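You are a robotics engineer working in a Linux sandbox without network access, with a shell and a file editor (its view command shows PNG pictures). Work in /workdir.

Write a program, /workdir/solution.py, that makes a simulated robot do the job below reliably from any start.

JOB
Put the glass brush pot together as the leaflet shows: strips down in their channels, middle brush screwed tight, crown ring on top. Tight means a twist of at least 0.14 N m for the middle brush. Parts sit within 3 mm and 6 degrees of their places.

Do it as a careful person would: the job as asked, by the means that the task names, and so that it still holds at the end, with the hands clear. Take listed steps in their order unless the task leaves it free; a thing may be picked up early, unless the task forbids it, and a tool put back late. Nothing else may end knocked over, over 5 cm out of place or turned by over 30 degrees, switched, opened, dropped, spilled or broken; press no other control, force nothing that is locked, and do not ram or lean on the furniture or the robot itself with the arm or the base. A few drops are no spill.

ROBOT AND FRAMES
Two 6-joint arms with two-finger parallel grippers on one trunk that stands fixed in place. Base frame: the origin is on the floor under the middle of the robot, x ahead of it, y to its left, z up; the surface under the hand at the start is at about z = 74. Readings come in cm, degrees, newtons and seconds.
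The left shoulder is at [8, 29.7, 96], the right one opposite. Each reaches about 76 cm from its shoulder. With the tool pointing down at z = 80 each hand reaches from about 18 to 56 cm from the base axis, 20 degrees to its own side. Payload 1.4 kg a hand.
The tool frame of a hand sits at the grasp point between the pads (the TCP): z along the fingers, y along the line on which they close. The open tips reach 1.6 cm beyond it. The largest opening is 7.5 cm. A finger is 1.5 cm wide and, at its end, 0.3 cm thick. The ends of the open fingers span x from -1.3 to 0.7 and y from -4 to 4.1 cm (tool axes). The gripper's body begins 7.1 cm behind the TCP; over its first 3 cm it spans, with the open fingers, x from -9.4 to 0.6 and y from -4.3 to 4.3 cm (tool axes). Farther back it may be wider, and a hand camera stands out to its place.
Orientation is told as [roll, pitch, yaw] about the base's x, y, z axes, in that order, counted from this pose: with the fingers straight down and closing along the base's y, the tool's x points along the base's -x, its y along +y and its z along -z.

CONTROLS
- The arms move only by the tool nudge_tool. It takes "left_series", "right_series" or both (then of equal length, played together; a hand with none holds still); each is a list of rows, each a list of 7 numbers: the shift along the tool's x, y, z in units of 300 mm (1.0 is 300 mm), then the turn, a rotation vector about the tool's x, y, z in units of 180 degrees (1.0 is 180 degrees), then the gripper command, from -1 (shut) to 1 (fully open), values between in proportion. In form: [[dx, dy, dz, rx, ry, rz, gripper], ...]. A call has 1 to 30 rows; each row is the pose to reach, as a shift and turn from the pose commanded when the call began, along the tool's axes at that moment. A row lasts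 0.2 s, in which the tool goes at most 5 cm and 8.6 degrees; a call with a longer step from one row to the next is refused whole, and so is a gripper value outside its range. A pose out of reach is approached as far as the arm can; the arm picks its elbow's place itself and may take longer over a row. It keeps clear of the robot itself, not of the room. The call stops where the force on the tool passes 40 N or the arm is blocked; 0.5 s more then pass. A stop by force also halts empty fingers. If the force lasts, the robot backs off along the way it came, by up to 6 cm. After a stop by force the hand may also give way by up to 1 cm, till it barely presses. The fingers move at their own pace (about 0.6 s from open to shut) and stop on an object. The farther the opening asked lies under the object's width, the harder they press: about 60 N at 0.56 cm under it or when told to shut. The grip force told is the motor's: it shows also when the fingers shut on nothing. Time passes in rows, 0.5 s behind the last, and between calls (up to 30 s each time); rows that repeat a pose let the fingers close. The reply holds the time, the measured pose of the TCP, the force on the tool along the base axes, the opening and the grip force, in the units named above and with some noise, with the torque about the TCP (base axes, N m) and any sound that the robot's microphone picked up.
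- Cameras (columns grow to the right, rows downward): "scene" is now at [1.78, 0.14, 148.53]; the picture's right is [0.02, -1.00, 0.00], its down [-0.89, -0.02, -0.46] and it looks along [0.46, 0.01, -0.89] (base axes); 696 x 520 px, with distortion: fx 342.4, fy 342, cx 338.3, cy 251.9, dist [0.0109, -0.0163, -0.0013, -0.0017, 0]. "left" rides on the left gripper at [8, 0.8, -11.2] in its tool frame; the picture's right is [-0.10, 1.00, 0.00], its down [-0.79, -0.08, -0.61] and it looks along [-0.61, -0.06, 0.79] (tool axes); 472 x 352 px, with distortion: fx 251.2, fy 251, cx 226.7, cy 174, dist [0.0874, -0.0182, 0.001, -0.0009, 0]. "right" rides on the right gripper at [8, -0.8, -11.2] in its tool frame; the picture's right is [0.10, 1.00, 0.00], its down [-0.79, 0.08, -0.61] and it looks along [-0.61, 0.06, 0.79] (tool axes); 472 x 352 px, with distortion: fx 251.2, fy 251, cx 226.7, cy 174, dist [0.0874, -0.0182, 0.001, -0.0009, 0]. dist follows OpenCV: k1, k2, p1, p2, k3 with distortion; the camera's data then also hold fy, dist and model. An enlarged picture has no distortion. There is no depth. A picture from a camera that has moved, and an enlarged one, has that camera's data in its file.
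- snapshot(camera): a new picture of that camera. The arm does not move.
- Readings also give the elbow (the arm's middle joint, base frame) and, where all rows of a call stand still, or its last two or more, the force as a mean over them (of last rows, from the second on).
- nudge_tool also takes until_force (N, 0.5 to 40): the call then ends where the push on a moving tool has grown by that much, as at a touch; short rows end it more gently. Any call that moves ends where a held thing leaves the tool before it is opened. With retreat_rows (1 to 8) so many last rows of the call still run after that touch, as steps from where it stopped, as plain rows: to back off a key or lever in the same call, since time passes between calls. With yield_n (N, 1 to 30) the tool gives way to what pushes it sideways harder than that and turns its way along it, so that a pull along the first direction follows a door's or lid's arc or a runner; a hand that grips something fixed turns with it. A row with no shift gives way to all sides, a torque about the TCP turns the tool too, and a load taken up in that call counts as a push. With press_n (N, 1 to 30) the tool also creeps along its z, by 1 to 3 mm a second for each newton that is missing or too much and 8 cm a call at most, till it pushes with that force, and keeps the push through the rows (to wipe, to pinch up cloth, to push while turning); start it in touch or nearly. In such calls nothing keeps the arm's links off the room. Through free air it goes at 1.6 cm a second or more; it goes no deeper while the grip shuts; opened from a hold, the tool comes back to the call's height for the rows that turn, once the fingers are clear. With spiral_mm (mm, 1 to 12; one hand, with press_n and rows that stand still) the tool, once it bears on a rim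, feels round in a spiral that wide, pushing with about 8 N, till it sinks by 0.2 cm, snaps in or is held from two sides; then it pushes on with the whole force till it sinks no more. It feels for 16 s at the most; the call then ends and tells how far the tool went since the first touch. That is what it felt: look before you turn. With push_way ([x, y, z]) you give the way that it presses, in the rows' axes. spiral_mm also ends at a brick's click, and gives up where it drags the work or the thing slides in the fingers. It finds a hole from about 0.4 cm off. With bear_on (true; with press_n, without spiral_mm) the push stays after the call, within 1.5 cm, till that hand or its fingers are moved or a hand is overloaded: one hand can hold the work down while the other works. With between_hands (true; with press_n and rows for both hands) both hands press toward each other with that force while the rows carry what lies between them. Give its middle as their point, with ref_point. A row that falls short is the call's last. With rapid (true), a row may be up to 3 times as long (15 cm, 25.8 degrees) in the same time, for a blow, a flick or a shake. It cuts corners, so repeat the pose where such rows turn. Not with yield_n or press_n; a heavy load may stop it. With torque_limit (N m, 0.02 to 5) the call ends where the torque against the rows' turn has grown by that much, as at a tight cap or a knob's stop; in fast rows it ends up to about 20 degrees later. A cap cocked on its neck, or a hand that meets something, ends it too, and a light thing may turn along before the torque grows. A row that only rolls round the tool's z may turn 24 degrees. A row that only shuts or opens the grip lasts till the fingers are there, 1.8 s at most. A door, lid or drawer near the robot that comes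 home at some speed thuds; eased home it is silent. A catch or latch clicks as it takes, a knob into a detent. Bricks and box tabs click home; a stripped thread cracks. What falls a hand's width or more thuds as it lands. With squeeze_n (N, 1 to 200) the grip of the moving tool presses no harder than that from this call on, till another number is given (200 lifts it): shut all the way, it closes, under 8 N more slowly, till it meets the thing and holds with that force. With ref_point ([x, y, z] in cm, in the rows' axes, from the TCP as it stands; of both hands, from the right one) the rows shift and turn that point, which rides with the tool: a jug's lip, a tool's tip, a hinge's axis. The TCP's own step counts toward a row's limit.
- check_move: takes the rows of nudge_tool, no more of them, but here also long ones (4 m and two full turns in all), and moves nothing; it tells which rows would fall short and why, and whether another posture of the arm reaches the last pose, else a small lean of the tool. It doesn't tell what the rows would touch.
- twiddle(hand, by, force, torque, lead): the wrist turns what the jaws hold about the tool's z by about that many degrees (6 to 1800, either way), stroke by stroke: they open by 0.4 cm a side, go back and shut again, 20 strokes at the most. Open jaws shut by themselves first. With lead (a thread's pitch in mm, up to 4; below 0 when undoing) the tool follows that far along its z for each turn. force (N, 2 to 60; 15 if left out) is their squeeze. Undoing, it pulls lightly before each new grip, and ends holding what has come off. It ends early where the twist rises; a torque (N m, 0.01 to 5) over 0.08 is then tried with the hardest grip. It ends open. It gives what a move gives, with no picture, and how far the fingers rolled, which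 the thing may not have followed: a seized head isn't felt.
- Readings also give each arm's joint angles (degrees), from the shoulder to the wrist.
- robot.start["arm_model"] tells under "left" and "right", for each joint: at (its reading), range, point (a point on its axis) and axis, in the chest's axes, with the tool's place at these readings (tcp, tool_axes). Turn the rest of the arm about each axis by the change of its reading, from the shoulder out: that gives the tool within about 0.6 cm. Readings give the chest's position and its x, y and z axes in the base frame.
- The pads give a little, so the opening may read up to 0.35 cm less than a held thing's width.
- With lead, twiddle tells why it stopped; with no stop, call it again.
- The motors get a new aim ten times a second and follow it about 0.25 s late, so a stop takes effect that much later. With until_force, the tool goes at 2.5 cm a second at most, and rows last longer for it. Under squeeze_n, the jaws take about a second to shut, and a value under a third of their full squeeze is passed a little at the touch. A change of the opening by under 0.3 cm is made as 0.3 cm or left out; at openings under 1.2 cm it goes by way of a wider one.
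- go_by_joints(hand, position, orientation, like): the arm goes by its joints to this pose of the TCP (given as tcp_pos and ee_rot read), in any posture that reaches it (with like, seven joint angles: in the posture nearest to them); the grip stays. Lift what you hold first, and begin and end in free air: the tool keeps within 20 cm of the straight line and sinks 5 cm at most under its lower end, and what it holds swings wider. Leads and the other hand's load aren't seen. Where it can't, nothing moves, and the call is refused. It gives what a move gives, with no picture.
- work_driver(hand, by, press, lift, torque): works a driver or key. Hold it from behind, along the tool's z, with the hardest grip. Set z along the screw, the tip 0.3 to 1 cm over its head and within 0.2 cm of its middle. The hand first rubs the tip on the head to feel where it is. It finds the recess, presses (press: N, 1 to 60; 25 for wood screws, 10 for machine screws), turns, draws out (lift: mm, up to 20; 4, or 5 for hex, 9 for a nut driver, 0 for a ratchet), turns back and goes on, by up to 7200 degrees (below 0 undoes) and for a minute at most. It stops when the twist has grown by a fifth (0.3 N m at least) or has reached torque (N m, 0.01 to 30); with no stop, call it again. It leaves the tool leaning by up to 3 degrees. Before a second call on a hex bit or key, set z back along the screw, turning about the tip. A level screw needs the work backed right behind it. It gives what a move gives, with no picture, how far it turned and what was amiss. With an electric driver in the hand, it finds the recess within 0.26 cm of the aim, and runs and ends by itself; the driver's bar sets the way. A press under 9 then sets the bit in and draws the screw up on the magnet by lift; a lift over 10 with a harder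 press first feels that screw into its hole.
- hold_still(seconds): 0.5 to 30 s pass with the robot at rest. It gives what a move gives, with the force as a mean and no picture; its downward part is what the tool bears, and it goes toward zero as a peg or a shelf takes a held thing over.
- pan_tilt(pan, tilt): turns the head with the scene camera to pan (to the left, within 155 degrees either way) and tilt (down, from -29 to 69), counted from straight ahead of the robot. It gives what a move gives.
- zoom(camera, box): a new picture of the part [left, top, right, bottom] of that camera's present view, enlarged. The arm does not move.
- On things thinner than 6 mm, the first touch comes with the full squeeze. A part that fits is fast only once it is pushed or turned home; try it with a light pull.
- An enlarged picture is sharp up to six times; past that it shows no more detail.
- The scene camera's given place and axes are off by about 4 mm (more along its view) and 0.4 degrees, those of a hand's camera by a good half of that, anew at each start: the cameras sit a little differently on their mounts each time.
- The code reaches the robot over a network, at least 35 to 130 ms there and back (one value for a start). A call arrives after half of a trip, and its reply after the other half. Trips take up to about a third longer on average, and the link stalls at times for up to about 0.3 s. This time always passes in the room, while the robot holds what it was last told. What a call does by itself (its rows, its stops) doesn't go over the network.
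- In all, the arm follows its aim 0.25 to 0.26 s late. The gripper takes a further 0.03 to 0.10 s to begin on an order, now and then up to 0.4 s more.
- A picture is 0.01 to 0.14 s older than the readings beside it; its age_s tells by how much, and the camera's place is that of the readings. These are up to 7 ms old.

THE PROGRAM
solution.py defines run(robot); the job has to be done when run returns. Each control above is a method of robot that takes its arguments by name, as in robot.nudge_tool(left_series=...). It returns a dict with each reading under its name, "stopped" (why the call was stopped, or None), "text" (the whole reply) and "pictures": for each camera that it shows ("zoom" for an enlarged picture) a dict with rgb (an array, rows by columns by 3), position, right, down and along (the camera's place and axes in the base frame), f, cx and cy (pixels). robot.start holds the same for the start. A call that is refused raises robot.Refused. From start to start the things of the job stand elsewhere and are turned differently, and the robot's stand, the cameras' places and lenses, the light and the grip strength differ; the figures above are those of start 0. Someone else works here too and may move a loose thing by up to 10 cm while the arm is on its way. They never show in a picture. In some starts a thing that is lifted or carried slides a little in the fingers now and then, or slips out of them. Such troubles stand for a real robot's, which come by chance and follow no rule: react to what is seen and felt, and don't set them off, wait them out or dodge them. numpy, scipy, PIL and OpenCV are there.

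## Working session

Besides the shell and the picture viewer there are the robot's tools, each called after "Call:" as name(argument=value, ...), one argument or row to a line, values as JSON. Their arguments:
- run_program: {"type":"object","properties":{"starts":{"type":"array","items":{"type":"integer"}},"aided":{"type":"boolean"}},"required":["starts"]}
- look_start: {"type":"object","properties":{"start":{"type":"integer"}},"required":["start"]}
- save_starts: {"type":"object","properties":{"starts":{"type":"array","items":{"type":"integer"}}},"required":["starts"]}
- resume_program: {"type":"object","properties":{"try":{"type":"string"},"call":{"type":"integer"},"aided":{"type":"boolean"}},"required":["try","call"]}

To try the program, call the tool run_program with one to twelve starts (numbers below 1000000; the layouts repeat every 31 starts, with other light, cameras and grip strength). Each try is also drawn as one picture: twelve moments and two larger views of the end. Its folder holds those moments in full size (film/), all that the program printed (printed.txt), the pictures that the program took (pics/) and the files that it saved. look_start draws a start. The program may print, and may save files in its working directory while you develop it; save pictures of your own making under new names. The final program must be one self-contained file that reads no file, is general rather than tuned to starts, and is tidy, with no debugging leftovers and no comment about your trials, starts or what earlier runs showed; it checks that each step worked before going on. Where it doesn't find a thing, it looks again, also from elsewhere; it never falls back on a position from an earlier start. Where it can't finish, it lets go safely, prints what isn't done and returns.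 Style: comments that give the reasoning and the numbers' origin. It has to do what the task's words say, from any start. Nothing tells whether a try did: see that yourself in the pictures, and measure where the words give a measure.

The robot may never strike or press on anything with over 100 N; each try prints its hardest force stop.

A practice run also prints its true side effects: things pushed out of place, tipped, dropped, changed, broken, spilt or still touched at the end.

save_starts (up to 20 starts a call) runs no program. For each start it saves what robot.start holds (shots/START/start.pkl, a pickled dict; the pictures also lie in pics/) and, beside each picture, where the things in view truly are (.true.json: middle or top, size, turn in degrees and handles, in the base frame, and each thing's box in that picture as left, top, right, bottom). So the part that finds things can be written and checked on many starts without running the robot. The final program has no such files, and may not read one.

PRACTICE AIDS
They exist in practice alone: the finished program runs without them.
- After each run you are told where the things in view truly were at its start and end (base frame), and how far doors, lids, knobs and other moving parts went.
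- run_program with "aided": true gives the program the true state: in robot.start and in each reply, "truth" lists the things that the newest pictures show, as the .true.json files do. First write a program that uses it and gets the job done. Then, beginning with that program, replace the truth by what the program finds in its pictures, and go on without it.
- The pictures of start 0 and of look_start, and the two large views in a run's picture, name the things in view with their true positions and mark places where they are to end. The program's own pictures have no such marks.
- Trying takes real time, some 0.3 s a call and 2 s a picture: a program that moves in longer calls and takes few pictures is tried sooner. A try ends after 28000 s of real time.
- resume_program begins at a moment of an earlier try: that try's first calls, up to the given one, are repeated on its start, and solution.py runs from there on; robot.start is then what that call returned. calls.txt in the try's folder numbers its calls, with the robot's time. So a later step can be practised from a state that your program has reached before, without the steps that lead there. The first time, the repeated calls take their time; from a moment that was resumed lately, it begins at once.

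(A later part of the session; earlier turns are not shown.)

Call:
run_program(
  starts=[71,74,107,109,111,94,95,106,66,100,65,67],
  aided=true,
)

```text
start 71: the program ran to its end; ended at 894 s after 638 calls; force stops 0; side effects: none; picture: runs/023_start71/film.png
truly, at the start (base frame, cm): brush pot middle [49.3, -6.0, 82.1], turned 160.0 degrees; brush strip middle [66.9, 29.8, 75.9], turned 14.0 degrees; brush strip middle [56.9, 23.0, 75.5], turned -180.0 degrees; brush strip middle [47.1, 39.1, 75.1], turned -57.0 degrees; brush strip middle [38.5, 24.9, 75.9], turned -41.0 degrees; brush strip middle [71.2, 12.0, 76.3], turned 50.0 degrees; brush strip middle [45.4, 18.4, 75.5], turned 144.0 degrees; crown ring middle [58.6, -45.7, 75.9], turned -96.0 degrees; middle brush middle [38.9, -24.9, 76.5], turned 118.0 degrees
truly, at the end (base frame, cm): brush pot middle [49.3, -6.0, 82.1], turned 160.0 degrees; brush strip middle [54.9, -5.1, 82.3], turned -80.0 degrees; brush strip middle [53.0, -10.3, 82.3], turned -140.0 degrees; brush strip middle [47.4, -11.3, 82.3], turned 160.0 degrees; brush strip middle [43.8, -7.0, 82.3], turned 100.0 degrees; brush strip middle [51.3, -0.8, 82.3], turned -20.0 degrees; brush strip middle [45.8, -1.7, 82.3], turned 40.0 degrees; crown ring middle [49.4, -6.1, 87.7], turned -59.0 degrees; middle brush middle [49.3, -6.0, 83.5], turned 70.0 degrees
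The brush pot is put together.

start 74: the program ran to its end; ended at 751 s after 545 calls; force stops 0; side effects: none; picture: runs/023_start74/film.png
truly, at the start (base frame, cm): brush pot middle [59.8, -6.8, 82.1], turned 55.0 degrees; brush strip middle [38.0, 29.5, 75.1], turned -177.0 degrees; brush strip middle [56.1, 28.6, 75.5], turned -27.0 degrees; brush strip middle [59.8, 14.1, 76.5], turned 17.0 degrees; brush strip middle [43.6, 21.3, 75.5], turned -18.0 degrees; brush strip middle [71.9, 37.0, 75.6], turned -22.0 degrees; brush strip middle [38.2, 9.8, 75.1], turned 14.0 degrees; crown ring middle [57.7, -41.6, 75.9], turned -40.0 degrees; middle brush middle [36.8, -38.1, 76.5], turned 168.0 degrees
truly, at the end (base frame, cm): brush pot middle [59.8, -6.8, 82.1], turned 55.0 degrees; brush strip middle [60.3, -1.2, 82.3], turned -5.0 degrees; brush strip middle [64.4, -10.0, 82.3], turned -125.0 degrees; brush strip middle [54.8, -9.2, 82.3], turned 115.0 degrees; brush strip middle [64.9, -4.4, 82.3], turned -65.0 degrees; brush strip middle [59.4, -12.4, 82.3], turned 175.0 degrees; brush strip middle [55.2, -3.6, 82.3], turned 55.0 degrees; crown ring middle [59.9, -6.8, 87.7], turned -5.0 degrees; middle brush middle [59.8, -6.8, 83.5], turned 114.0 degrees; ring tray middle [55.2, -43.7, 76.7], turned -93.0 degrees
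The brush pot is put together.

start 107: the program ran to its end; ended at 892 s after 632 calls; force stops 0; side effects: none; picture: runs/023_start107/film.png
truly, at the start (base frame, cm): brush pot middle [50.4, -8.3, 82.1], turned -122.0 degrees; brush strip middle [40.5, 28.7, 75.5], turned 20.0 degrees; brush strip middle [45.2, 21.8, 77.3], turned 162.0 degrees; brush strip middle [63.2, 20.6, 76.3], turned -68.0 degrees; brush strip middle [48.0, 20.6, 75.5], turned 167.0 degrees; brush strip middle [52.9, 22.4, 76.1], turned 9.0 degrees; brush strip middle [55.4, 28.3, 76.1], turned 44.0 degrees; crown ring middle [54.2, -42.0, 75.9], turned -101.0 degrees; middle brush middle [42.3, -32.1, 82.1], turned -101.0 degrees; strip tray middle [52.8, 27.9, 76.2], turned -72.0 degrees; ring tray middle [50.6, -39.8, 76.7], turned -101.0 degrees
truly, at the end (base frame, cm): brush pot middle [50.4, -8.3, 82.1], turned -122.0 degrees; brush strip middle [55.4, -5.7, 82.3], turned -62.0 degrees; brush strip middle [45.4, -10.9, 82.3], turned 118.0 degrees; brush strip middle [50.7, -2.7, 82.3], turned -2.0 degrees; brush strip middle [55.1, -11.3, 82.3], turned -122.0 degrees; brush strip middle [50.2, -13.9, 82.3], turned 178.0 degrees; crown ring middle [50.4, -8.3, 87.7], turned 114.0 degrees; middle brush middle [50.4, -8.3, 83.5], turned -66.0 degrees; ring tray middle [50.6, -39.8, 76.7], turned -101.0 degrees
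Setback: the strip isn't where it was.
The brush pot is put together.

start 109: the program ran to its end; ended at 803 s after 554 calls; force stops 0; side effects: none; picture: runs/023_start109/film.png
truly, at the start (base frame, cm): brush pot middle [57.8, -6.0, 82.1], turned 119.0 degrees; brush strip middle [54.6, 26.5, 75.5], turned 11.0 degrees; brush strip middle [70.9, 34.2, 75.1], turned 13.0 degrees; brush strip middle [55.9, 10.4, 75.1], turned 10.0 degrees; brush strip middle [37.5, 29.4, 75.1], turned 178.0 degrees; brush strip middle [64.0, 32.6, 76.1], turned 7.0 degrees; brush strip middle [43.3, 15.6, 75.6], turned 93.0 degrees; crown ring middle [55.1, -37.4, 75.9], turned -105.0 degrees; middle brush middle [44.0, -26.7, 82.1], turned -105.0 degrees; strip tray middle [53.5, 29.0, 76.2], turned -90.0 degrees; ring tray middle [51.6, -34.9, 76.7], turned -105.0 degrees
truly, at the end (base frame, cm): brush pot middle [57.8, -6.0, 82.1], turned 119.0 degrees; brush strip middle [62.7, -3.3, 82.3], turned -61.0 degrees; brush strip middle [62.7, -8.9, 82.3], turned -121.0 degrees; brush strip middle [53.0, -8.8, 82.3], turned 119.0 degrees; brush strip middle [58.0, -0.4, 82.3], turned -1.0 degrees; brush strip middle [53.0, -3.1, 82.3], turned 59.0 degrees; brush strip middle [57.8, -11.6, 82.3], turned 179.0 degrees; crown ring middle [57.9, -6.0, 87.7], turned -160.0 degrees; middle brush middle [57.8, -6.0, 83.5], turned -67.0 degrees; ring tray middle [51.6, -34.9, 76.7], turned -105.0 degrees
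Setback: the crown ring isn't where it was.
The brush pot is put together.

start 111: the program ran to its end; ended at 1028 s after 665 calls; force stops 0; side effects: none; picture: runs/023_start111/film.png
truly, at the start (base frame, cm): brush pot middle [57.1, -11.0, 82.1], turned -164.0 degrees; brush strip middle [67.4, 26.8, 75.5], turned -5.0 degrees; brush strip middle [44.2, 24.9, 75.5], turned -14.0 degrees; brush strip middle [37.4, 21.7, 75.1], turned 173.0 degrees; brush strip middle [43.1, 8.2, 75.6], turned -87.0 degrees; brush strip middle [55.6, 19.1, 75.5], turned 168.0 degrees; brush strip middle [65.9, 3.4, 75.1], turned -26.0 degrees; crown ring middle [52.3, -51.7, 75.9], turned -90.0 degrees; middle brush middle [48.1, -34.4, 76.5], turned 94.0 degrees; strip tray middle [55.5, 23.4, 76.2], turned -90.0 degrees
truly, at the end (base frame, cm): brush pot middle [57.2, -10.9, 82.1], turned -164.0 degrees; brush strip middle [51.8, -9.5, 82.3], turned 76.0 degrees; brush strip middle [61.1, -6.9, 82.3], turned -44.0 degrees; brush strip middle [55.7, -5.5, 82.3], turned 16.0 degrees; brush strip middle [53.3, -15.0, 82.3], turned 136.0 degrees; brush strip middle [58.6, -16.3, 82.3], turned -164.0 degrees; brush strip middle [62.6, -12.4, 82.3], turned -104.0 degrees; crown ring middle [57.2, -11.0, 87.7], turned 12.0 degrees; middle brush middle [57.2, -10.9, 83.5], turned -158.0 degrees; ring tray middle [53.9, -48.3, 76.7], turned -86.0 degrees
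Setback: the strip slipped out of the left hand.
Setback: the strip slipped out of the left hand.
Setback: the strip has slid in the fingers.
The brush pot is put together.

start 94: the program ran to its end; ended at 1150 s after 755 calls; force stops 0; side effects: none; picture: runs/023_start94/film.png
truly, at the start (base frame, cm): brush pot middle [52.2, -15.3, 82.1], turned -172.0 degrees; brush strip middle [53.1, 14.0, 75.5], turned 161.0 degrees; brush strip middle [44.5, 22.0, 77.0], turned 82.0 degrees; brush strip middle [58.9, -2.0, 75.8], turned -130.0 degrees; brush strip middle [33.1, 16.0, 75.1], turned 169.0 degrees; brush strip middle [58.6, 26.9, 75.7], turned 80.0 degrees; brush strip middle [46.6, 0.4, 75.7], turned -88.0 degrees; crown ring middle [53.6, -44.6, 75.9], turned -89.0 degrees; middle brush middle [31.7, -37.8, 76.6], turned 150.0 degrees; ring tray middle [49.6, -43.1, 76.7], turned -89.0 degrees; strip tray middle [53.7, 13.3, 76.2], turned -88.0 degrees
truly, at the end (base frame, cm): brush pot middle [52.2, -15.3, 82.1], turned -172.0 degrees; brush strip middle [47.0, -13.2, 82.3], turned 68.0 degrees; brush strip middle [51.4, -9.8, 82.3], turned 8.0 degrees; brush strip middle [52.9, -20.9, 82.3], turned -172.0 degrees; brush strip middle [56.6, -11.9, 82.3], turned -52.0 degrees; brush strip middle [57.4, -17.4, 82.3], turned -112.0 degrees; brush strip middle [47.8, -18.8, 82.3], turned 128.0 degrees; crown ring middle [52.1, -15.3, 87.7], turned -20.0 degrees; middle brush middle [52.2, -15.3, 83.5], turned 59.0 degrees; ring tray middle [49.6, -43.1, 76.7], turned -89.0 degrees
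Setback: the strip has slid in the fingers.
Setback: the fingers closed to 0.4 cm on something 2.4 cm wide.
Setback: the fingers closed to 1.2 cm on something 2.4 cm wide.
Setback: the middle brush missed its place.
The brush pot is put together.

start 95: the program ran to its end; ended at 924 s after 638 calls; force stops 0; side effects: none; picture: runs/023_start95/film.png
truly, at the start (base frame, cm): brush pot middle [52.2, -20.4, 82.1], turned -88.0 degrees; brush strip middle [69.7, 9.6, 75.8], turned 83.0 degrees; brush strip middle [55.9, 27.4, 75.1], turned 82.0 degrees; brush strip middle [45.2, -0.5, 75.1], turned 69.0 degrees; brush strip middle [37.5, 14.1, 75.5], turned -14.0 degrees; brush strip middle [60.6, -6.0, 75.7], turned -14.0 degrees; brush strip middle [55.3, 16.8, 76.1], turned -113.0 degrees; crown ring middle [49.4, -49.7, 75.9], turned -99.0 degrees; middle brush middle [36.6, -37.8, 82.1], turned -80.0 degrees; ring tray middle [45.7, -47.6, 76.7], turned -99.0 degrees; strip tray middle [48.5, 14.0, 76.2], turned -102.0 degrees
truly, at the end (base frame, cm): brush pot middle [52.2, -20.4, 82.1], turned -88.0 degrees; brush strip middle [49.6, -25.3, 82.3], turned 152.0 degrees; brush strip middle [46.6, -20.6, 82.3], turned 92.0 degrees; brush strip middle [57.8, -20.2, 82.3], turned -88.0 degrees; brush strip middle [54.9, -15.5, 82.3], turned -28.0 degrees; brush strip middle [55.2, -25.1, 82.3], turned -148.0 degrees; crown ring middle [52.2, -20.3, 87.7], turned -18.0 degrees; middle brush middle [52.2, -20.4, 83.5], turned -41.0 degrees; ring tray middle [45.7, -47.6, 76.7], turned -99.0 degrees
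Setback: no free way for the right arm.
The brush pot is put together.

start 106: the program ran to its end; ended at 1023 s after 698 calls; force stops 0; side effects: none; picture: runs/023_start106/film.png
truly, at the start (base frame, cm): brush pot middle [45.6, -14.4, 82.1], turned 6.0 degrees; brush strip middle [57.1, 15.7, 75.1], turned 13.0 degrees; brush strip middle [22.3, 11.3, 76.4], turned -128.0 degrees; brush strip middle [54.4, 11.9, 75.5], turned -173.0 degrees; brush strip middle [43.9, 3.3, 75.9], turned -82.0 degrees; brush strip middle [22.4, 23.1, 75.1], turned 174.0 degrees; brush strip middle [38.7, 19.4, 75.5], turned -26.0 degrees; crown ring middle [42.9, -55.7, 75.9], turned -79.0 degrees; middle brush middle [38.9, -33.9, 76.5], turned 99.0 degrees; strip tray middle [38.5, 14.0, 76.2], turned -90.0 degrees; brush pot leaflet middle [67.3, -18.6, 87.3], turned -91.0 degrees; ring tray middle [37.6, -53.4, 76.7], turned -89.0 degrees
truly, at the end (base frame, cm): brush pot middle [45.6, -14.4, 82.1], turned 6.0 degrees; brush strip middle [46.2, -20.0, 82.3], turned -174.0 degrees; brush strip middle [50.8, -16.7, 82.3], turned -114.0 degrees; brush strip middle [41.1, -17.7, 82.3], turned 126.0 degrees; brush strip middle [45.0, -8.9, 82.3], turned 6.0 degrees; brush strip middle [50.2, -11.1, 82.3], turned -54.0 degrees; brush strip middle [40.5, -12.2, 82.3], turned 66.0 degrees; crown ring middle [45.7, -14.4, 87.7], turned 76.0 degrees; middle brush middle [45.6, -14.4, 83.5], turned 169.0 degrees; ring tray middle [37.6, -53.4, 76.7], turned -89.0 degrees
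Setback: the fingers closed to 0.0 cm on something 1.3 cm wide.
Setback: the fingers closed to 0.0 cm on something 1.3 cm wide.
Setback: the fingers closed to 0.0 cm on something 1.3 cm wide.
The brush pot is put together.

start 66: the program ran to its end; ended at 936 s after 627 calls; force stops 0; side effects: none; picture: runs/023_start66/film.png
truly, at the start (base frame, cm): brush pot middle [39.5, -0.6, 82.1], turned 86.0 degrees; brush strip middle [49.0, 32.9, 80.6], turned 6.0 degrees; brush strip middle [26.9, 23.3, 76.7], turned 115.0 degrees; brush strip middle [45.1, 20.2, 75.7], turned 63.0 degrees; brush strip middle [20.6, 32.1, 75.1], turned 144.0 degrees; brush strip middle [34.9, 26.5, 76.0], turned -25.0 degrees; brush strip middle [35.7, 38.6, 76.1], turned 98.0 degrees; crown ring middle [39.9, -33.0, 75.9], turned -92.0 degrees; middle brush middle [42.7, -14.8, 76.5], turned -89.0 degrees; ring tray middle [35.9, -31.4, 76.7], turned -92.0 degrees; strip tray middle [40.1, 36.0, 76.2], turned -84.0 degrees
truly, at the end (base frame, cm): brush pot middle [39.5, -0.6, 82.1], turned 86.0 degrees; brush strip middle [45.0, -1.0, 82.3], turned -94.0 degrees; brush strip middle [37.0, 4.5, 82.3], turned 26.0 degrees; brush strip middle [36.4, -5.3, 82.3], turned 146.0 degrees; brush strip middle [42.5, 4.1, 82.3], turned -34.0 degrees; brush strip middle [42.0, -5.6, 82.3], turned -154.0 degrees; brush strip middle [33.9, -0.2, 82.3], turned 86.0 degrees; crown ring middle [39.5, -0.6, 87.7], turned 122.0 degrees; middle brush middle [39.5, -0.6, 83.5], turned -22.0 degrees; strip tray middle [40.1, 36.0, 76.2], turned -84.0 degrees; ring tray middle [35.9, -31.4, 76.7], turned -92.0 degrees
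Setback: the middle brush met something on its way in.
Setback: the fingers closed to 0.0 cm on something 2.9 cm wide.
The brush pot is put together.

start 100: the program ran to its end; ended at 931 s after 628 calls; force stops 0; side effects: none; picture: runs/023_start100/film.png
truly, at the start (base frame, cm): brush pot middle [54.6, -1.0, 82.1], turned -118.0 degrees; brush strip middle [47.4, 29.4, 75.5], turned 161.0 degrees; brush strip middle [34.9, 30.6, 75.5], turned 170.0 degrees; brush strip middle [62.9, 41.7, 76.4], turned -115.0 degrees; brush strip middle [39.6, 28.2, 77.0], turned 162.0 degrees; brush strip middle [39.1, 54.2, 75.7], turned 179.0 degrees; brush strip middle [44.2, 43.8, 76.0], turned 150.0 degrees; crown ring middle [51.4, -32.6, 75.9], turned -99.0 degrees; middle brush middle [32.7, -18.1, 76.5], turned 164.0 degrees; strip tray middle [46.1, 34.5, 76.2], turned -90.0 degrees; ring tray middle [47.6, -30.5, 76.7], turned -99.0 degrees
truly, at the end (base frame, cm): brush pot middle [54.6, -1.0, 82.1], turned -118.0 degrees; brush strip middle [59.3, 2.0, 82.3], turned -58.0 degrees; brush strip middle [54.4, 4.5, 82.3], turned 2.0 degrees; brush strip middle [54.7, -6.6, 82.3], turned -178.0 degrees; brush strip middle [49.6, 1.6, 82.3], turned 62.0 degrees; brush strip middle [49.8, -4.1, 82.3], turned 122.0 degrees; brush strip middle [59.6, -3.6, 82.3], turned -118.0 degrees; crown ring middle [54.6, -1.0, 87.7], turned 30.0 degrees; middle brush middle [54.6, -1.0, 83.5], turned 125.0 degrees; strip tray middle [46.1, 34.5, 76.2], turned -90.0 degrees; ring tray middle [47.6, -30.5, 76.7], turned -99.0 degrees
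The brush pot is put together.

start 65: the program ran to its end; ended at 818 s after 562 calls; force stops 0; side effects: none; picture: runs/023_start65/film.png
truly, at the start (base frame, cm): brush pot middle [47.1, 0.8, 82.1], turned 101.0 degrees; brush strip middle [31.5, 50.7, 75.1], turned -179.0 degrees; brush strip middle [60.8, 24.5, 76.2], turned 64.0 degrees; brush strip middle [49.3, 27.7, 75.9], turned -72.0 degrees; brush strip middle [48.0, 15.0, 75.7], turned -4.0 degrees; brush strip middle [36.3, 32.6, 75.5], turned 20.0 degrees; brush strip middle [46.1, 32.9, 75.5], turned -46.0 degrees; crown ring middle [50.8, -26.9, 75.9], turned -88.0 degrees; middle brush middle [26.4, -26.7, 76.5], turned 170.0 degrees; strip tray middle [45.6, 31.9, 76.2], turned -82.0 degrees; ring tray middle [46.7, -25.5, 76.7], turned -88.0 degrees
truly, at the end (base frame, cm): brush pot middle [47.1, 0.8, 82.1], turned 101.0 degrees; brush strip middle [49.0, 6.1, 82.3], turned -19.0 degrees; brush strip middle [41.6, -0.3, 82.3], turned 101.0 degrees; brush strip middle [50.8, -3.5, 82.3], turned -139.0 degrees; brush strip middle [43.4, 5.0, 82.3], turned 41.0 degrees; brush strip middle [52.6, 1.9, 82.3], turned -79.0 degrees; brush strip middle [45.3, -4.5, 82.3], turned 161.0 degrees; crown ring middle [47.2, 0.8, 87.7], turned -84.0 degrees; middle brush middle [47.1, 0.8, 83.5], turned 102.0 degrees; strip tray middle [45.6, 31.9, 76.2], turned -82.0 degrees
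Setback: the crown ring isn't where it was.
The brush pot is put together.

start 67: the program ran to its end; ended at 819 s after 580 calls; force stops 0; side effects: none; picture: runs/023_start67/film.png
truly, at the start (base frame, cm): brush pot middle [44.5, -0.5, 82.1], turned -1.0 degrees; brush strip middle [42.0, 33.3, 76.1], turned 133.0 degrees; brush strip middle [49.8, 44.0, 75.1], turned -127.0 degrees; brush strip middle [52.1, 32.2, 76.1], turned 120.0 degrees; brush strip middle [62.1, 25.4, 75.8], turned -11.0 degrees; brush strip middle [38.1, 22.6, 76.1], turned 153.0 degrees; brush strip middle [52.7, 23.8, 75.5], turned -25.0 degrees; crown ring middle [51.0, -45.3, 75.9], turned 66.0 degrees; middle brush middle [31.1, -28.3, 76.5], turned -39.0 degrees; strip tray middle [48.7, 25.8, 76.2], turned -107.0 degrees
truly, at the end (base frame, cm): brush pot middle [44.5, -0.5, 82.1], turned -1.0 degrees; brush strip middle [39.7, 2.4, 82.3], turned 59.0 degrees; brush strip middle [39.6, -3.3, 82.3], turned 119.0 degrees; brush strip middle [44.3, -6.1, 82.3], turned 179.0 degrees; brush strip middle [49.3, -3.4, 82.3], turned -121.0 degrees; brush strip middle [44.5, 5.1, 82.3], turned -1.0 degrees; brush strip middle [49.4, 2.2, 82.3], turned -61.0 degrees; crown ring middle [44.5, -0.6, 87.7], turned -162.0 degrees; middle brush middle [44.5, -0.5, 83.5], turned 118.0 degrees; ring tray middle [51.3, -43.2, 76.7], turned -95.0 degrees
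Setback: the fingers closed to 0.0 cm on something 1.3 cm wide.
The brush pot is put together.
```

```bash
cd /workdir && cp -r src src_bak6 && for s in 94 106 66 95; do echo "=== $s"; grep -n -i -E "setback|VARIANT|lowered|EDGES|resting" runs/023_start$s/trace.txt | head -40; done
```

```text
=== 94
1:[7 t6 r19 c1] EDGES [ 28.2 -71.7  37.3]
49:[111 t132 r355 c37]   lowered to [-0.11  0.04 -0.06] for 0.00 F [-0.6  0.2  0.9]
74:[147 t180 r477 c47]   lowered to [-0.01 -0.04  2.37] for 2.50 F [-0.6  0.3  1.1]
88:[176 t225 r555 c52] VARIANT laid down strip w1.2 z12.2 lean60
90:[176 t225 r556 c52]   resting places 0 93
120:[227 t292 r720 c65]   lowered to [ 0.16 -0.02  0.06] for 0.00 F [ 1.7 -3.3  1.4]
149:[279 t367 r890 c78]   lowered to [-0.05 -0.01  0.02] for 0.00 F [-1.2 -0.3  1.5]
188:[355 t481 r1143 c99]   lowered to [-0.03  0.07  0.59] for 0.70 F [-1.3  0.8  1.7]
199:[378 t518 r1211 c104] PRINT Setback: the strip has slid in the fingers.
206:[399 t550 r1284 c108] PRINT Setback: the fingers closed to 0.4 cm on something 2.4 cm wide.
213:[421 t588 r1371 c112] PRINT Setback: the fingers closed to 1.2 cm on something 2.4 cm wide.
217:[429 t600 r1401 c114]   resting places 0 98
258:[517 t733 r1695 c129]   lowered to [-0.12  0.1   0.22] for 0.00 F [-1.   0.3  4. ]
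269:[535 t762 r1752 c136] VARIANT laid down middle brush w3.1 z13.9 lean75
271:[535 t762 r1752 c136]   resting places 0 39
317:[605 t907 r2147 c209] PRINT Setback: the middle brush missed its place.
340:[645 t958 r2285 c220]   lowered to [0.12 0.12 0.55] for 0.40 F [-1.7  0.6  2.9]
384:[749 t1141 r2678 c229]   lowered to [-0.07  0.02  0.07] for 0.00 F [ 2.  -0.2 -0.5]
=== 106
1:[7 t6 r18 c1] EDGES [ 19.3 -71.8  37.2]
51:[119 t151 r383 c42]   lowered to [-0.09 -0.02 -0.13] for 0.00 F [-0.4 -0.1  0.7]
81:[175 t231 r561 c51]   lowered to [-0.06 -0.02 -0.  ] for 0.00 F [-0.9 -0.9  2.1]
95:[206 t280 r811 c56] VARIANT laid down strip w1.2 z12.2 lean30
97:[206 t280 r812 c56]   resting places 0 0
98:[206 t280 r812 c56]   resting places 30 23
124:[260 t358 r989 c70]   lowered to [ 0.1  -0.06  0.6 ] for 0.70 F [-3.5  6.4  0.8]
153:[310 t432 r1139 c78]   lowered to [ 0.12 -0.03  0.89] for 0.70 F [-2.2 -0.3  2.7]
190:[379 t528 r1350 c92]   lowered to [-0.1   0.12  0.21] for 0.00 F [ 0.9 -0.6  1. ]
203:[411 t572 r1431 c96] PRINT Setback: the fingers closed to 0.0 cm on something 1.3 cm wide.
210:[433 t603 r1500 c99] PRINT Setback: the fingers closed to 0.0 cm on something 1.3 cm wide.
217:[453 t632 r1567 c102] PRINT Setback: the fingers closed to 0.0 cm on something 1.3 cm wide.
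221:[460 t642 r1591 c104]   resting places 0 43
263:[532 t737 r1804 c117]   lowered to [0.01 0.12 0.28] for 0.00 F [2.5 1.3 4.6]
293:[584 t816 r2004 c140]   lowered to [0.02 0.06 0.51] for 0.40 F [0.4 1.1 2.5]
337:[691 t1012 r2439 c155]   lowered to [-0.02  0.   -0.01] for 0.00 F [0.4 0.3 0.5]
=== 66
1:[7 t5 r16 c1] EDGES [ 20.  -52.7  56.3]
48:[116 t152 r392 c44]   lowered to [0.02 0.1  0.66] for 0.70 F [-1.8  0.6  0.7]
78:[164 t215 r545 c55]   lowered to [-0.02  0.11  0.12] for 0.00 F [ 0.7 -0.9  1.6]
87:[178 t237 r586 c59] VARIANT laid down strip w1.2 z12.2 lean75
89:[178 t237 r587 c59]   resting places 0 36
114:[226 t311 r754 c73]   lowered to [-0.09  0.02  1.53] for 1.50 F [-0.2 -0.1  1.8]
144:[278 t386 r927 c85]   lowered to [-0.01  0.07 -0.01] for 0.00 F [0.6 0.6 0.3]
176:[340 t469 r1113 c95]   lowered to [ 0.08 -0.06  0.24] for 0.00 F [-1.8 -2.5  2.1]
207:[391 t539 r1265 c104]   lowered to [ 0.07 -0.19  0.19] for 0.00 F [-0.3  0.2  1.1]
218:[411 t568 r1321 c110] VARIANT laid down middle brush w3.0 z14.1 lean60
220:[411 t568 r1321 c111]   resting places 0 27
250:[462 t649 r1535 c133] PRINT Setback: the middle brush met something on its way in.
272:[500 t704 r1683 c146]   lowered to [ 0.07 -0.14  0.56] for 0.40 F [-0.7  0.8  0.8]
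299:[583 t872 r2006 c152] PRINT Setback: the fingers closed to 0.0 cm on something 2.9 cm wide.
326:[620 t926 r2151 c167]   lowered to [-0.04 -0.16  0.03] for 0.00 F [4.8 2.4 1.9]
=== 95
1:[7 t5 r15 c1] EDGES [ 28.  -71.9  37.1]
49:[115 t132 r323 c33]   lowered to [ 0.01  0.07 -0.  ] for 0.00 F [-1.3  1.3  1.7]
79:[167 t198 r472 c41]   lowered to [ 0.01 -0.01  0.05] for 0.00 F [ 0.7 -0.3  1.3]
93:[196 t243 r608 c46] VARIANT laid down strip w1.2 z12.2 lean45
95:[196 t243 r608 c46]   resting places 0 0
96:[196 t243 r609 c46]   resting places 30 27
110:[234 t318 r791 c95] PRINT Setback: no free way for the right arm.
136:[275 t385 r950 c102]   lowered to [-0.12 -0.06  0.04] for 0.00 F [-1.7 -0.4  2.1]
168:[333 t457 r1094 c110]   lowered to [-0.06  0.06  0.85] for 0.70 F [-0.2  0.3  1. ]
203:[396 t547 r1297 c121]   lowered to [0.07 0.01 1.78] for 1.50 F [ 0.1 -0.7  0.6]
234:[452 t623 r1457 c131]   lowered to [0.   0.03 6.14] for 6.00 F [ 0.3 -0.2  1.2]
263:[499 t680 r1602 c143]   lowered to [0.04 0.18 0.25] for 0.40 F [-2.  -0.2  2. ]
292:[591 t849 r1929 c150] VARIANT laid down crown ring w2.8 z-0.9 lean20
294:[591 t849 r1930 c151]   resting places 0 83
319:[632 t916 r2101 c177]   lowered to [0.09 0.   0.11] for 0.00 F [2.1 0.3 0.9]
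```

```bash
cd /workdir && cat src/h_job.py
```

```text
# ---------------------------------------------------------------- the job

# The stop on torque counts from the start of a stroke, where the reading is off by up to 0.1 N m;
# 0.3 leaves the 0.14 that is asked for well behind even then.
TIGHT = 0.3
ROUGH_LEAST = 2.5  # a rough grip of fewer points is shallow and has little room to open
FUMBLES = 3  # a part that has failed to go in so often as it is held gets a fresh start on the table


class Job:
    """The steps of the leaflet, each checked before the next."""

    def __init__(self, robot):
        self.bench = Bench()
        self.rig = Rig(robot, self.bench)
        self.surveyor, self.planner = Surveyor(self.rig), Planner(self.rig)
        self.attempt = None  # the tool's pose that the present step is after
        self.fumbles = 0     # how often the part now held has been tried
        self.free = []       # the seats that are left for it
        self.undone = ["strips down in their channels", "middle brush on its post", "middle brush tight",
                       "crown ring on top"]

    def do(self):
        """Each step is allowed a few setbacks for every part that it handles."""
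        self.persist(self.surveyor.settle_in, 3)
        # These two are in the arms' way from the start.
        for part in (BRUSH, RING):
            self.persist(lambda: self.surveyor.update(part, 1), 3)
        for step, setbacks in ((lambda: self.fit_all(STRIP), 20), (lambda: self.fit_all(BRUSH), 8),
                               (self.tighten, 4), (lambda: self.fit_all(RING), 8)):
            self.persist(step, setbacks)
            self.undone.pop(0)

    def persist(self, step, setbacks):
        """Do a step, mending so many setbacks on the way."""
        for count in range(setbacks + 1):
            try:
                if count:
                    self.draw_back()
                return step()
            # A picture that shows next to nothing may also leave a fit without a solution.
            except (Setback, np.linalg.LinAlgError) as why:
                print(f"Setback: {why}.")
                if count == setbacks:
                    raise Impasse from why
                if self.attempt is not None:
                    self.planner.mishaps.append(self.attempt)
                    self.attempt = None

    @property
    def holder(self):
        return next((arm for arm in self.rig.arms if arm.part), None)

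    def draw_back(self):
        """After a setback: lift a held part clear, take empty hands off what they are at, and park them."""
        rig = self.rig
        for arm in sorted(rig.arms, key=lambda arm: arm.part is not None):
            if arm.part:
                self.lift(arm, 0)
            elif arm.engaged:
                self.let_go(arm)
        for arm in rig.arms:
            if self.holder and not arm.part:
                rig.travel(arm, arm.parked)

    def check_plan(self, part, tool):
        """A way is known to be free only near the pose that it was planned for: 2 cm, or 12 degrees at 10 cm."""
        cm, degrees = distance(self.attempt, tool)
        if cm > 2.0 or degrees > 12:
            raise Setback(f"the {part.name} has slid in the fingers")

    def take(self, hold, thing, rough=False):
        """Close a hand on a thing, which lies on the table or is in the other hand."""
        rig, arm, part = self.rig, hold.arm, thing.part
        self.attempt, arm.opening = thing.pose @ hold.pose, hold.opening
        rig.travel(arm, arm.solve(self.attempt @ shift(z=-STANDOFF)))
        # The look takes out the arm's errors, and shows whether the thing is still there.
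        pose, giver = self.surveyor.last_look(arm, thing), rig.other(arm)
        if giver.part:
            giver.grasp = inverse(giver.tool) @ pose
            self.check_plan(part, pose @ hold.pose)
        elif part.apart(pose, thing.pose) > 1.8:
            raise Setback(f"the {part.name} has been moved")
        # A rough grip turns the strip onto any of its widths as it closes; a full squeeze would flip it away.
        widths, squeeze = ((0.7, 3.1), 20) if rough else ((hold.width, hold.width), 200)
        self.close_on(arm, pose @ hold.pose, widths, squeeze)
        arm.part, giver.part = part, None
        arm.grasp = inverse(part.squared(hold.pose, arm.gap) if rough else hold.pose)

    def close_on(self, arm, tool, widths, squeeze):
        """From the standoff, go in along the fingers and shut them on something between two widths."""
        rig, arm.engaged = self.rig, True
        rig.reach(arm, tool @ shift(z=-2.5), (0.25, 0.2, 0.5))
        rig.reach(arm, tool, 0.15, pace=1.0)
        rig.grip(arm, 0, squeeze_n=squeeze)
        # The pads give by up to 0.35.
        if not widths[0] - 0.5 < arm.gap < widths[1] + 0.35:
            raise Setback(f"the fingers closed to {arm.gap:.1f} cm on something {widths[1]:.1f} cm wide")

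    def let_go(self, arm, by=1.4):
        """Open the fingers a little and draw them back."""
        arm.part = None
        if arm.opening == 0:
            self.rig.grip(arm, arm.gap + by)
        arm.engaged = False
        self.rig.line(arm, arm.tool @ shift(z=-STANDOFF))

    def lift(self, arm, height):
        """Raise the held part by that much, and in any case off the table and out of the pot."""
        held = Thing(arm.part, arm.tool @ arm.grasp)
        clear = Pot.RIM + (Pot.POST if arm.part is not STRIP else 0) + HOVER if self.bench.in_pot(held) else TABLE + 5
        height = max(height, clear - held.corners[:, Z].min())
        if height > 0.3 and self.rig.line(arm, shift(z=height) @ arm.tool):
            raise Setback(f"the {arm.part.name} didn't come along")

    def pick_up(self, part):
        """Take the loose part that is easiest to get to one of the free seats; tell which seat, if one is meant."""
        planner = self.planner
        for _ in range(5):
            self.surveyor.update(part, min(len(self.free), part.count))
            choice = planner.choose(part, self.free)
            if choice:
                self.fetch(*choice[:2])
                return choice[2]
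            if part is STRIP:
                choice = planner.choose_roughly(ROUGH_LEAST)
                sweep = None if choice else planner.choose_sweep()
                if sweep:
                    self.sweep(*sweep)
                    continue
                choice = choice or planner.choose_roughly(-np.inf)
            if choice:
                self.fetch(*choice, rough=True)
                return None
            # Perhaps they were seen wrongly: they are searched for anew.
            self.bench.loose = [thing for thing in self.bench.loose if thing.part is not part]
        print(f"No {part.name} is to be found within reach.")
        raise Impasse

    def sweep(self, thing, arm, start, end):
        """Push a strip along the table with shut fingers. Where it ends up is left to the next look."""
        rig, arm.opening, self.attempt = self.rig, 0.0, start
        rig.travel(rig.other(arm), rig.other(arm).parked)
        rig.travel(arm, arm.solve(shift(z=LIFT) @ start))
        self.bench.loose.remove(thing)
        arm.engaged = True
        rig.reach(arm, shift(z=2.5) @ start, 0.3)
        rig.reach(arm, start, 0.3, pace=1.0)
        rig.line(arm, end, pace=0.7)
        rig.line(arm, shift(z=LIFT) @ end)
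        arm.engaged = False

    def fetch(self, thing, hold, rough=False):
        """Take a loose thing and lift it. If that fails, it may have shifted, and is searched for anew."""
        self.rig.travel(self.rig.other(hold.arm), self.rig.other(hold.arm).parked)
        try:
            self.take(hold, thing, rough)
        finally:
            self.bench.loose.remove(thing)
        self.fumbles = 0
        self.lift(hold.arm, LIFT)

    def pass_on(self, pose, hold):
        """Hold the part out at that pose, and give it to the other hand."""
        rig, giver = self.rig, self.holder
        rig.travel(giver, giver.solve(pose @ inverse(giver.grasp)))
        self.take(hold, Thing(giver.part, giver.tool @ giver.grasp))
        self.let_go(giver, 2.2)
        rig.travel(giver, giver.parked)

    def get_ready(self, wanted):
        """Pass a strip from hand to hand till it is held fit for a seat; tell that seat and the release height."""
        for passes in (3, 2, 1, 0):
            choice = self.planner.seat_for(self.holder, self.free, wanted)
            if choice or not passes or self.holder.part is not STRIP:
                return choice
            meeting = self.planner.meeting(self.holder, self.free, wanted, passes)
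            if not meeting:
                return None
            self.pass_on(*meeting)

    def lay_down(self):
        """Put the held part on the table, where it can be picked up with a better grip."""
        rig, arm = self.rig, self.holder
        tool = self.planner.resting_place(arm, self.free)
        rig.travel(arm, arm.solve(shift(z=LIFT) @ tool))
        rig.line(arm, tool, pace=1.0)
        self.let_go(arm, WIDE)

    def fit_all(self, part):
        """Fill the part's seats. Which are filled is never taken on trust, but seen anew after each part."""
        for _ in range(3 * part.count + 2):
            free = self.surveyor.find_seated(part)
            if not free:
                return
            # What is round may go on at any of its turns.
            self.free = free if part is STRIP else list(range(len(part.seats)))
            wanted = None if self.holder else self.pick_up(part)
            self.fumbles += 1
            choice = self.get_ready(wanted) if self.fumbles <= FUMBLES else None
            if choice:
                self.put_in(self.holder, self.bench.pot.pose @ part.seats[choice[0]], choice[1])
            else:
                self.lay_down()
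        raise Setback(f"the {part.name} doesn't stay in its place")

    def line_up(self, arm, seat):
        """Bring the part to 0.6 cm above its entry, and on the seat's axis as two cameras see it."""
        goal, tolerance = shift(z=arm.part.entry + 0.6) @ seat, np.r_[arm.part.capture, 0.25]
        for _ in range(5):
            self.check_plan(arm.part, seat @ inverse(arm.grasp))
            self.rig.reach(arm, goal @ inverse(arm.grasp), 0.7 * tolerance, pace=0.7)
            miss = to_twist(inverse(goal) @ self.surveyor.see_held(arm, (MEASURED, GRIPPED, SLID))[0].pose)
            if (abs(miss) < np.r_[1.3 * tolerance, np.radians((1.5, 1.5, 2.5))]).all():
                return
        raise Setback(f"the {arm.part.name} doesn't come to rest over its place")

    def enter(self, arm, entry):
        """Lower the lined-up part about 2 cm past its entry, and tell whether it has gone in."""
        rig, part, grasp = self.rig, arm.part, arm.grasp

        def offset():
            return (inverse(entry) @ arm.tool @ grasp)[:3, 3]

        # A joint that sticks takes the part aside, so it is steered in short steps till it is caught.
        # Should it stand on the rim instead, these steps press the soft arm on with 6 N at most.
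        pushes = 0
        for _ in range(16):
            *aside, height = offset()
            if height < -0.25 or pushes == 7:
                break
            push = height > 0.55 or (np.abs(aside) < 1.3 * np.array(part.capture)).all()
            rig.steer(arm, shift(z=height - 0.4 * push) @ entry @ inverse(grasp))
            pushes += push
        if offset()[Z] >= -0.25:
            return False
        # A strip may bind where its taper ends; a second push then takes it through.
        for _ in range(2):
            if offset()[Z] > -1.3 and rig.line(arm, shift(z=-2.2) @ entry @ inverse(grasp), 0.6):
                return False
        seen = (inverse(entry) @ self.surveyor.see_held(arm, (GRIPPED, SLID))[0].pose)[:3, 3]
        if seen[Z] > -1.1 or (abs(seen[:2]) > part.astray).any():
            return False
        # The grasp was measured better while all of the part was in view.
        arm.grasp = grasp
        return True

    def lower(self, arm, seat, release):
        """Take the entered part down by 2 cm a call, so that the command never runs far ahead of one that catches."""
        def height():
            return (inverse(seat) @ arm.tool @ arm.grasp)[Z, 3]

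        lead, calls = arm.aim - arm.joints, int(abs(height() - release) / 2) + 1
        for heights in np.linspace(height(), release, 3 * calls + 1)[1:].reshape(calls, 3):
            stopped = self.rig.send(arm, lead + arm.solve(shift(z=heights) @ seat @ inverse(arm.grasp)))
            # Friction alone leaves the hand up to 1.3 behind.
            lag = height() - heights[-1]
            if stopped or (lag > 1.5 and height() > arm.part.entry - 5):
                raise Setback(f"the {arm.part.name} met something on its way in")
            # This far in, it binds only because the hand cants it, and slides home once it is let go.
            if lag > 1.5:
                self.rig.line(arm, shift(z=lag) @ arm.tool)
                return

    def put_in(self, arm, seat, release):
        """Enter the part, lower it to the release height and let it slide home."""
        rig, part = self.rig, arm.part
        self.attempt, entry = seat @ inverse(arm.grasp), shift(z=part.entry) @ seat
        rig.travel(arm, arm.solve(shift(z=HOVER) @ entry @ inverse(arm.grasp)))
        self.surveyor.check_pot()
        for _ in range(2):
            self.surveyor.measure_grasp(arm, seat)
            self.line_up(arm, seat)
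            self.surveyor.check_pot()
            if self.enter(arm, entry):
                break
            self.lift(arm, 0)
        else:
            raise Setback(f"the {part.name} missed its place")
        self.lower(arm, seat, release + (BRUSH.THREAD if part is BRUSH else 0))
        self.let_go(arm)
        self.bench.seated.append(Thing(part, seat))
        self.attempt = None

    def tighten(self):
        """Turn the knob clockwise stroke by stroke, till a stroke with a fresh grip is stopped by the torque at once.

        A hand can't stand upright over the pot, so it goes round the post's axis aslant.
        """
        self.fit_all(BRUSH)
        rig, pot = self.rig, self.bench.pot.pose
        brush = next(thing for thing in self.bench.seated if thing.part is BRUSH)
        arm, tools = self.planner.stroke(brush)
        span, width = 10 * (len(tools) - 1), BRUSH.knob_grips.widths[0]

        def go_round(degrees, down, pace, **options):
            start, lead = arm.tool, arm.aim - arm.joints

            def way(shares):
                screw = shift(z=-down * np.minimum(4 * shares, 1)) @ spin(Z, degrees * shares)
                return lead + arm.solve(pot @ screw @ inverse(pot) @ start)

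            return rig.glide(arm, way, pace, **options), distance(start, arm.tool)[1]

        self.attempt, arm.opening = tools[0], width + 2.4
        rig.travel(arm, arm.solve(tools[0] @ shift(z=-STANDOFF)))
        self.surveyor.check_pot()
        # 25 N on the knob's 3 cm carry well over the twist that is needed.
        self.close_on(arm, tools[0], (width, width), 25)
        # The thread is about three turns long; five are allowed for.
        for _ in range(5 * 360 // span):
            # Aimed 0.3 lower, the soft arm bears on the thread with about 1 N.
            stopped, turned = go_round(-span, 0.3, 3, torque_limit=TIGHT)
            if stopped and "torque" not in stopped:
                raise Setback(f"the hand was stopped as it turned the knob ({stopped})")
            # The soft wrist winds up by as much as 15 degrees before the twist is reached.
            if stopped and turned < 20:
                break
            rig.grip(arm, width + 2.4)
            go_round(turned, 0, 6)
            rig.reach(arm, tools[0], 0.2)
            rig.grip(arm, 0)
        else:
            raise Setback("the middle brush doesn't get tight")
        self.let_go(arm, 2.4)
        self.attempt = None
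        self.surveyor.find_seated(BRUSH)
        heights = [thing.pose[Z, 3] - Pot.RIM - Pot.FLOOR for thing in self.bench.seated if thing.part is BRUSH]
        if not heights or heights[0] > 0.25:
            raise Setback("the middle brush is tight before it is down")

    def wind_up(self):
        """Leave nothing in the hands, and the hands clear of everything."""
        for step in (self.draw_back, self.lay_down, self.rig.park):
            try:
                if self.holder or step != self.lay_down:
                    step()
            except Setback as why:
                print(f"Setback: {why}.")


def run(robot):
    job = Job(robot)
    try:
        job.do()
        print("The brush pot is put together.")
    except Impasse:
        job.wind_up()
        print("Not done: " + "; ".join(job.undone) + ".")
```

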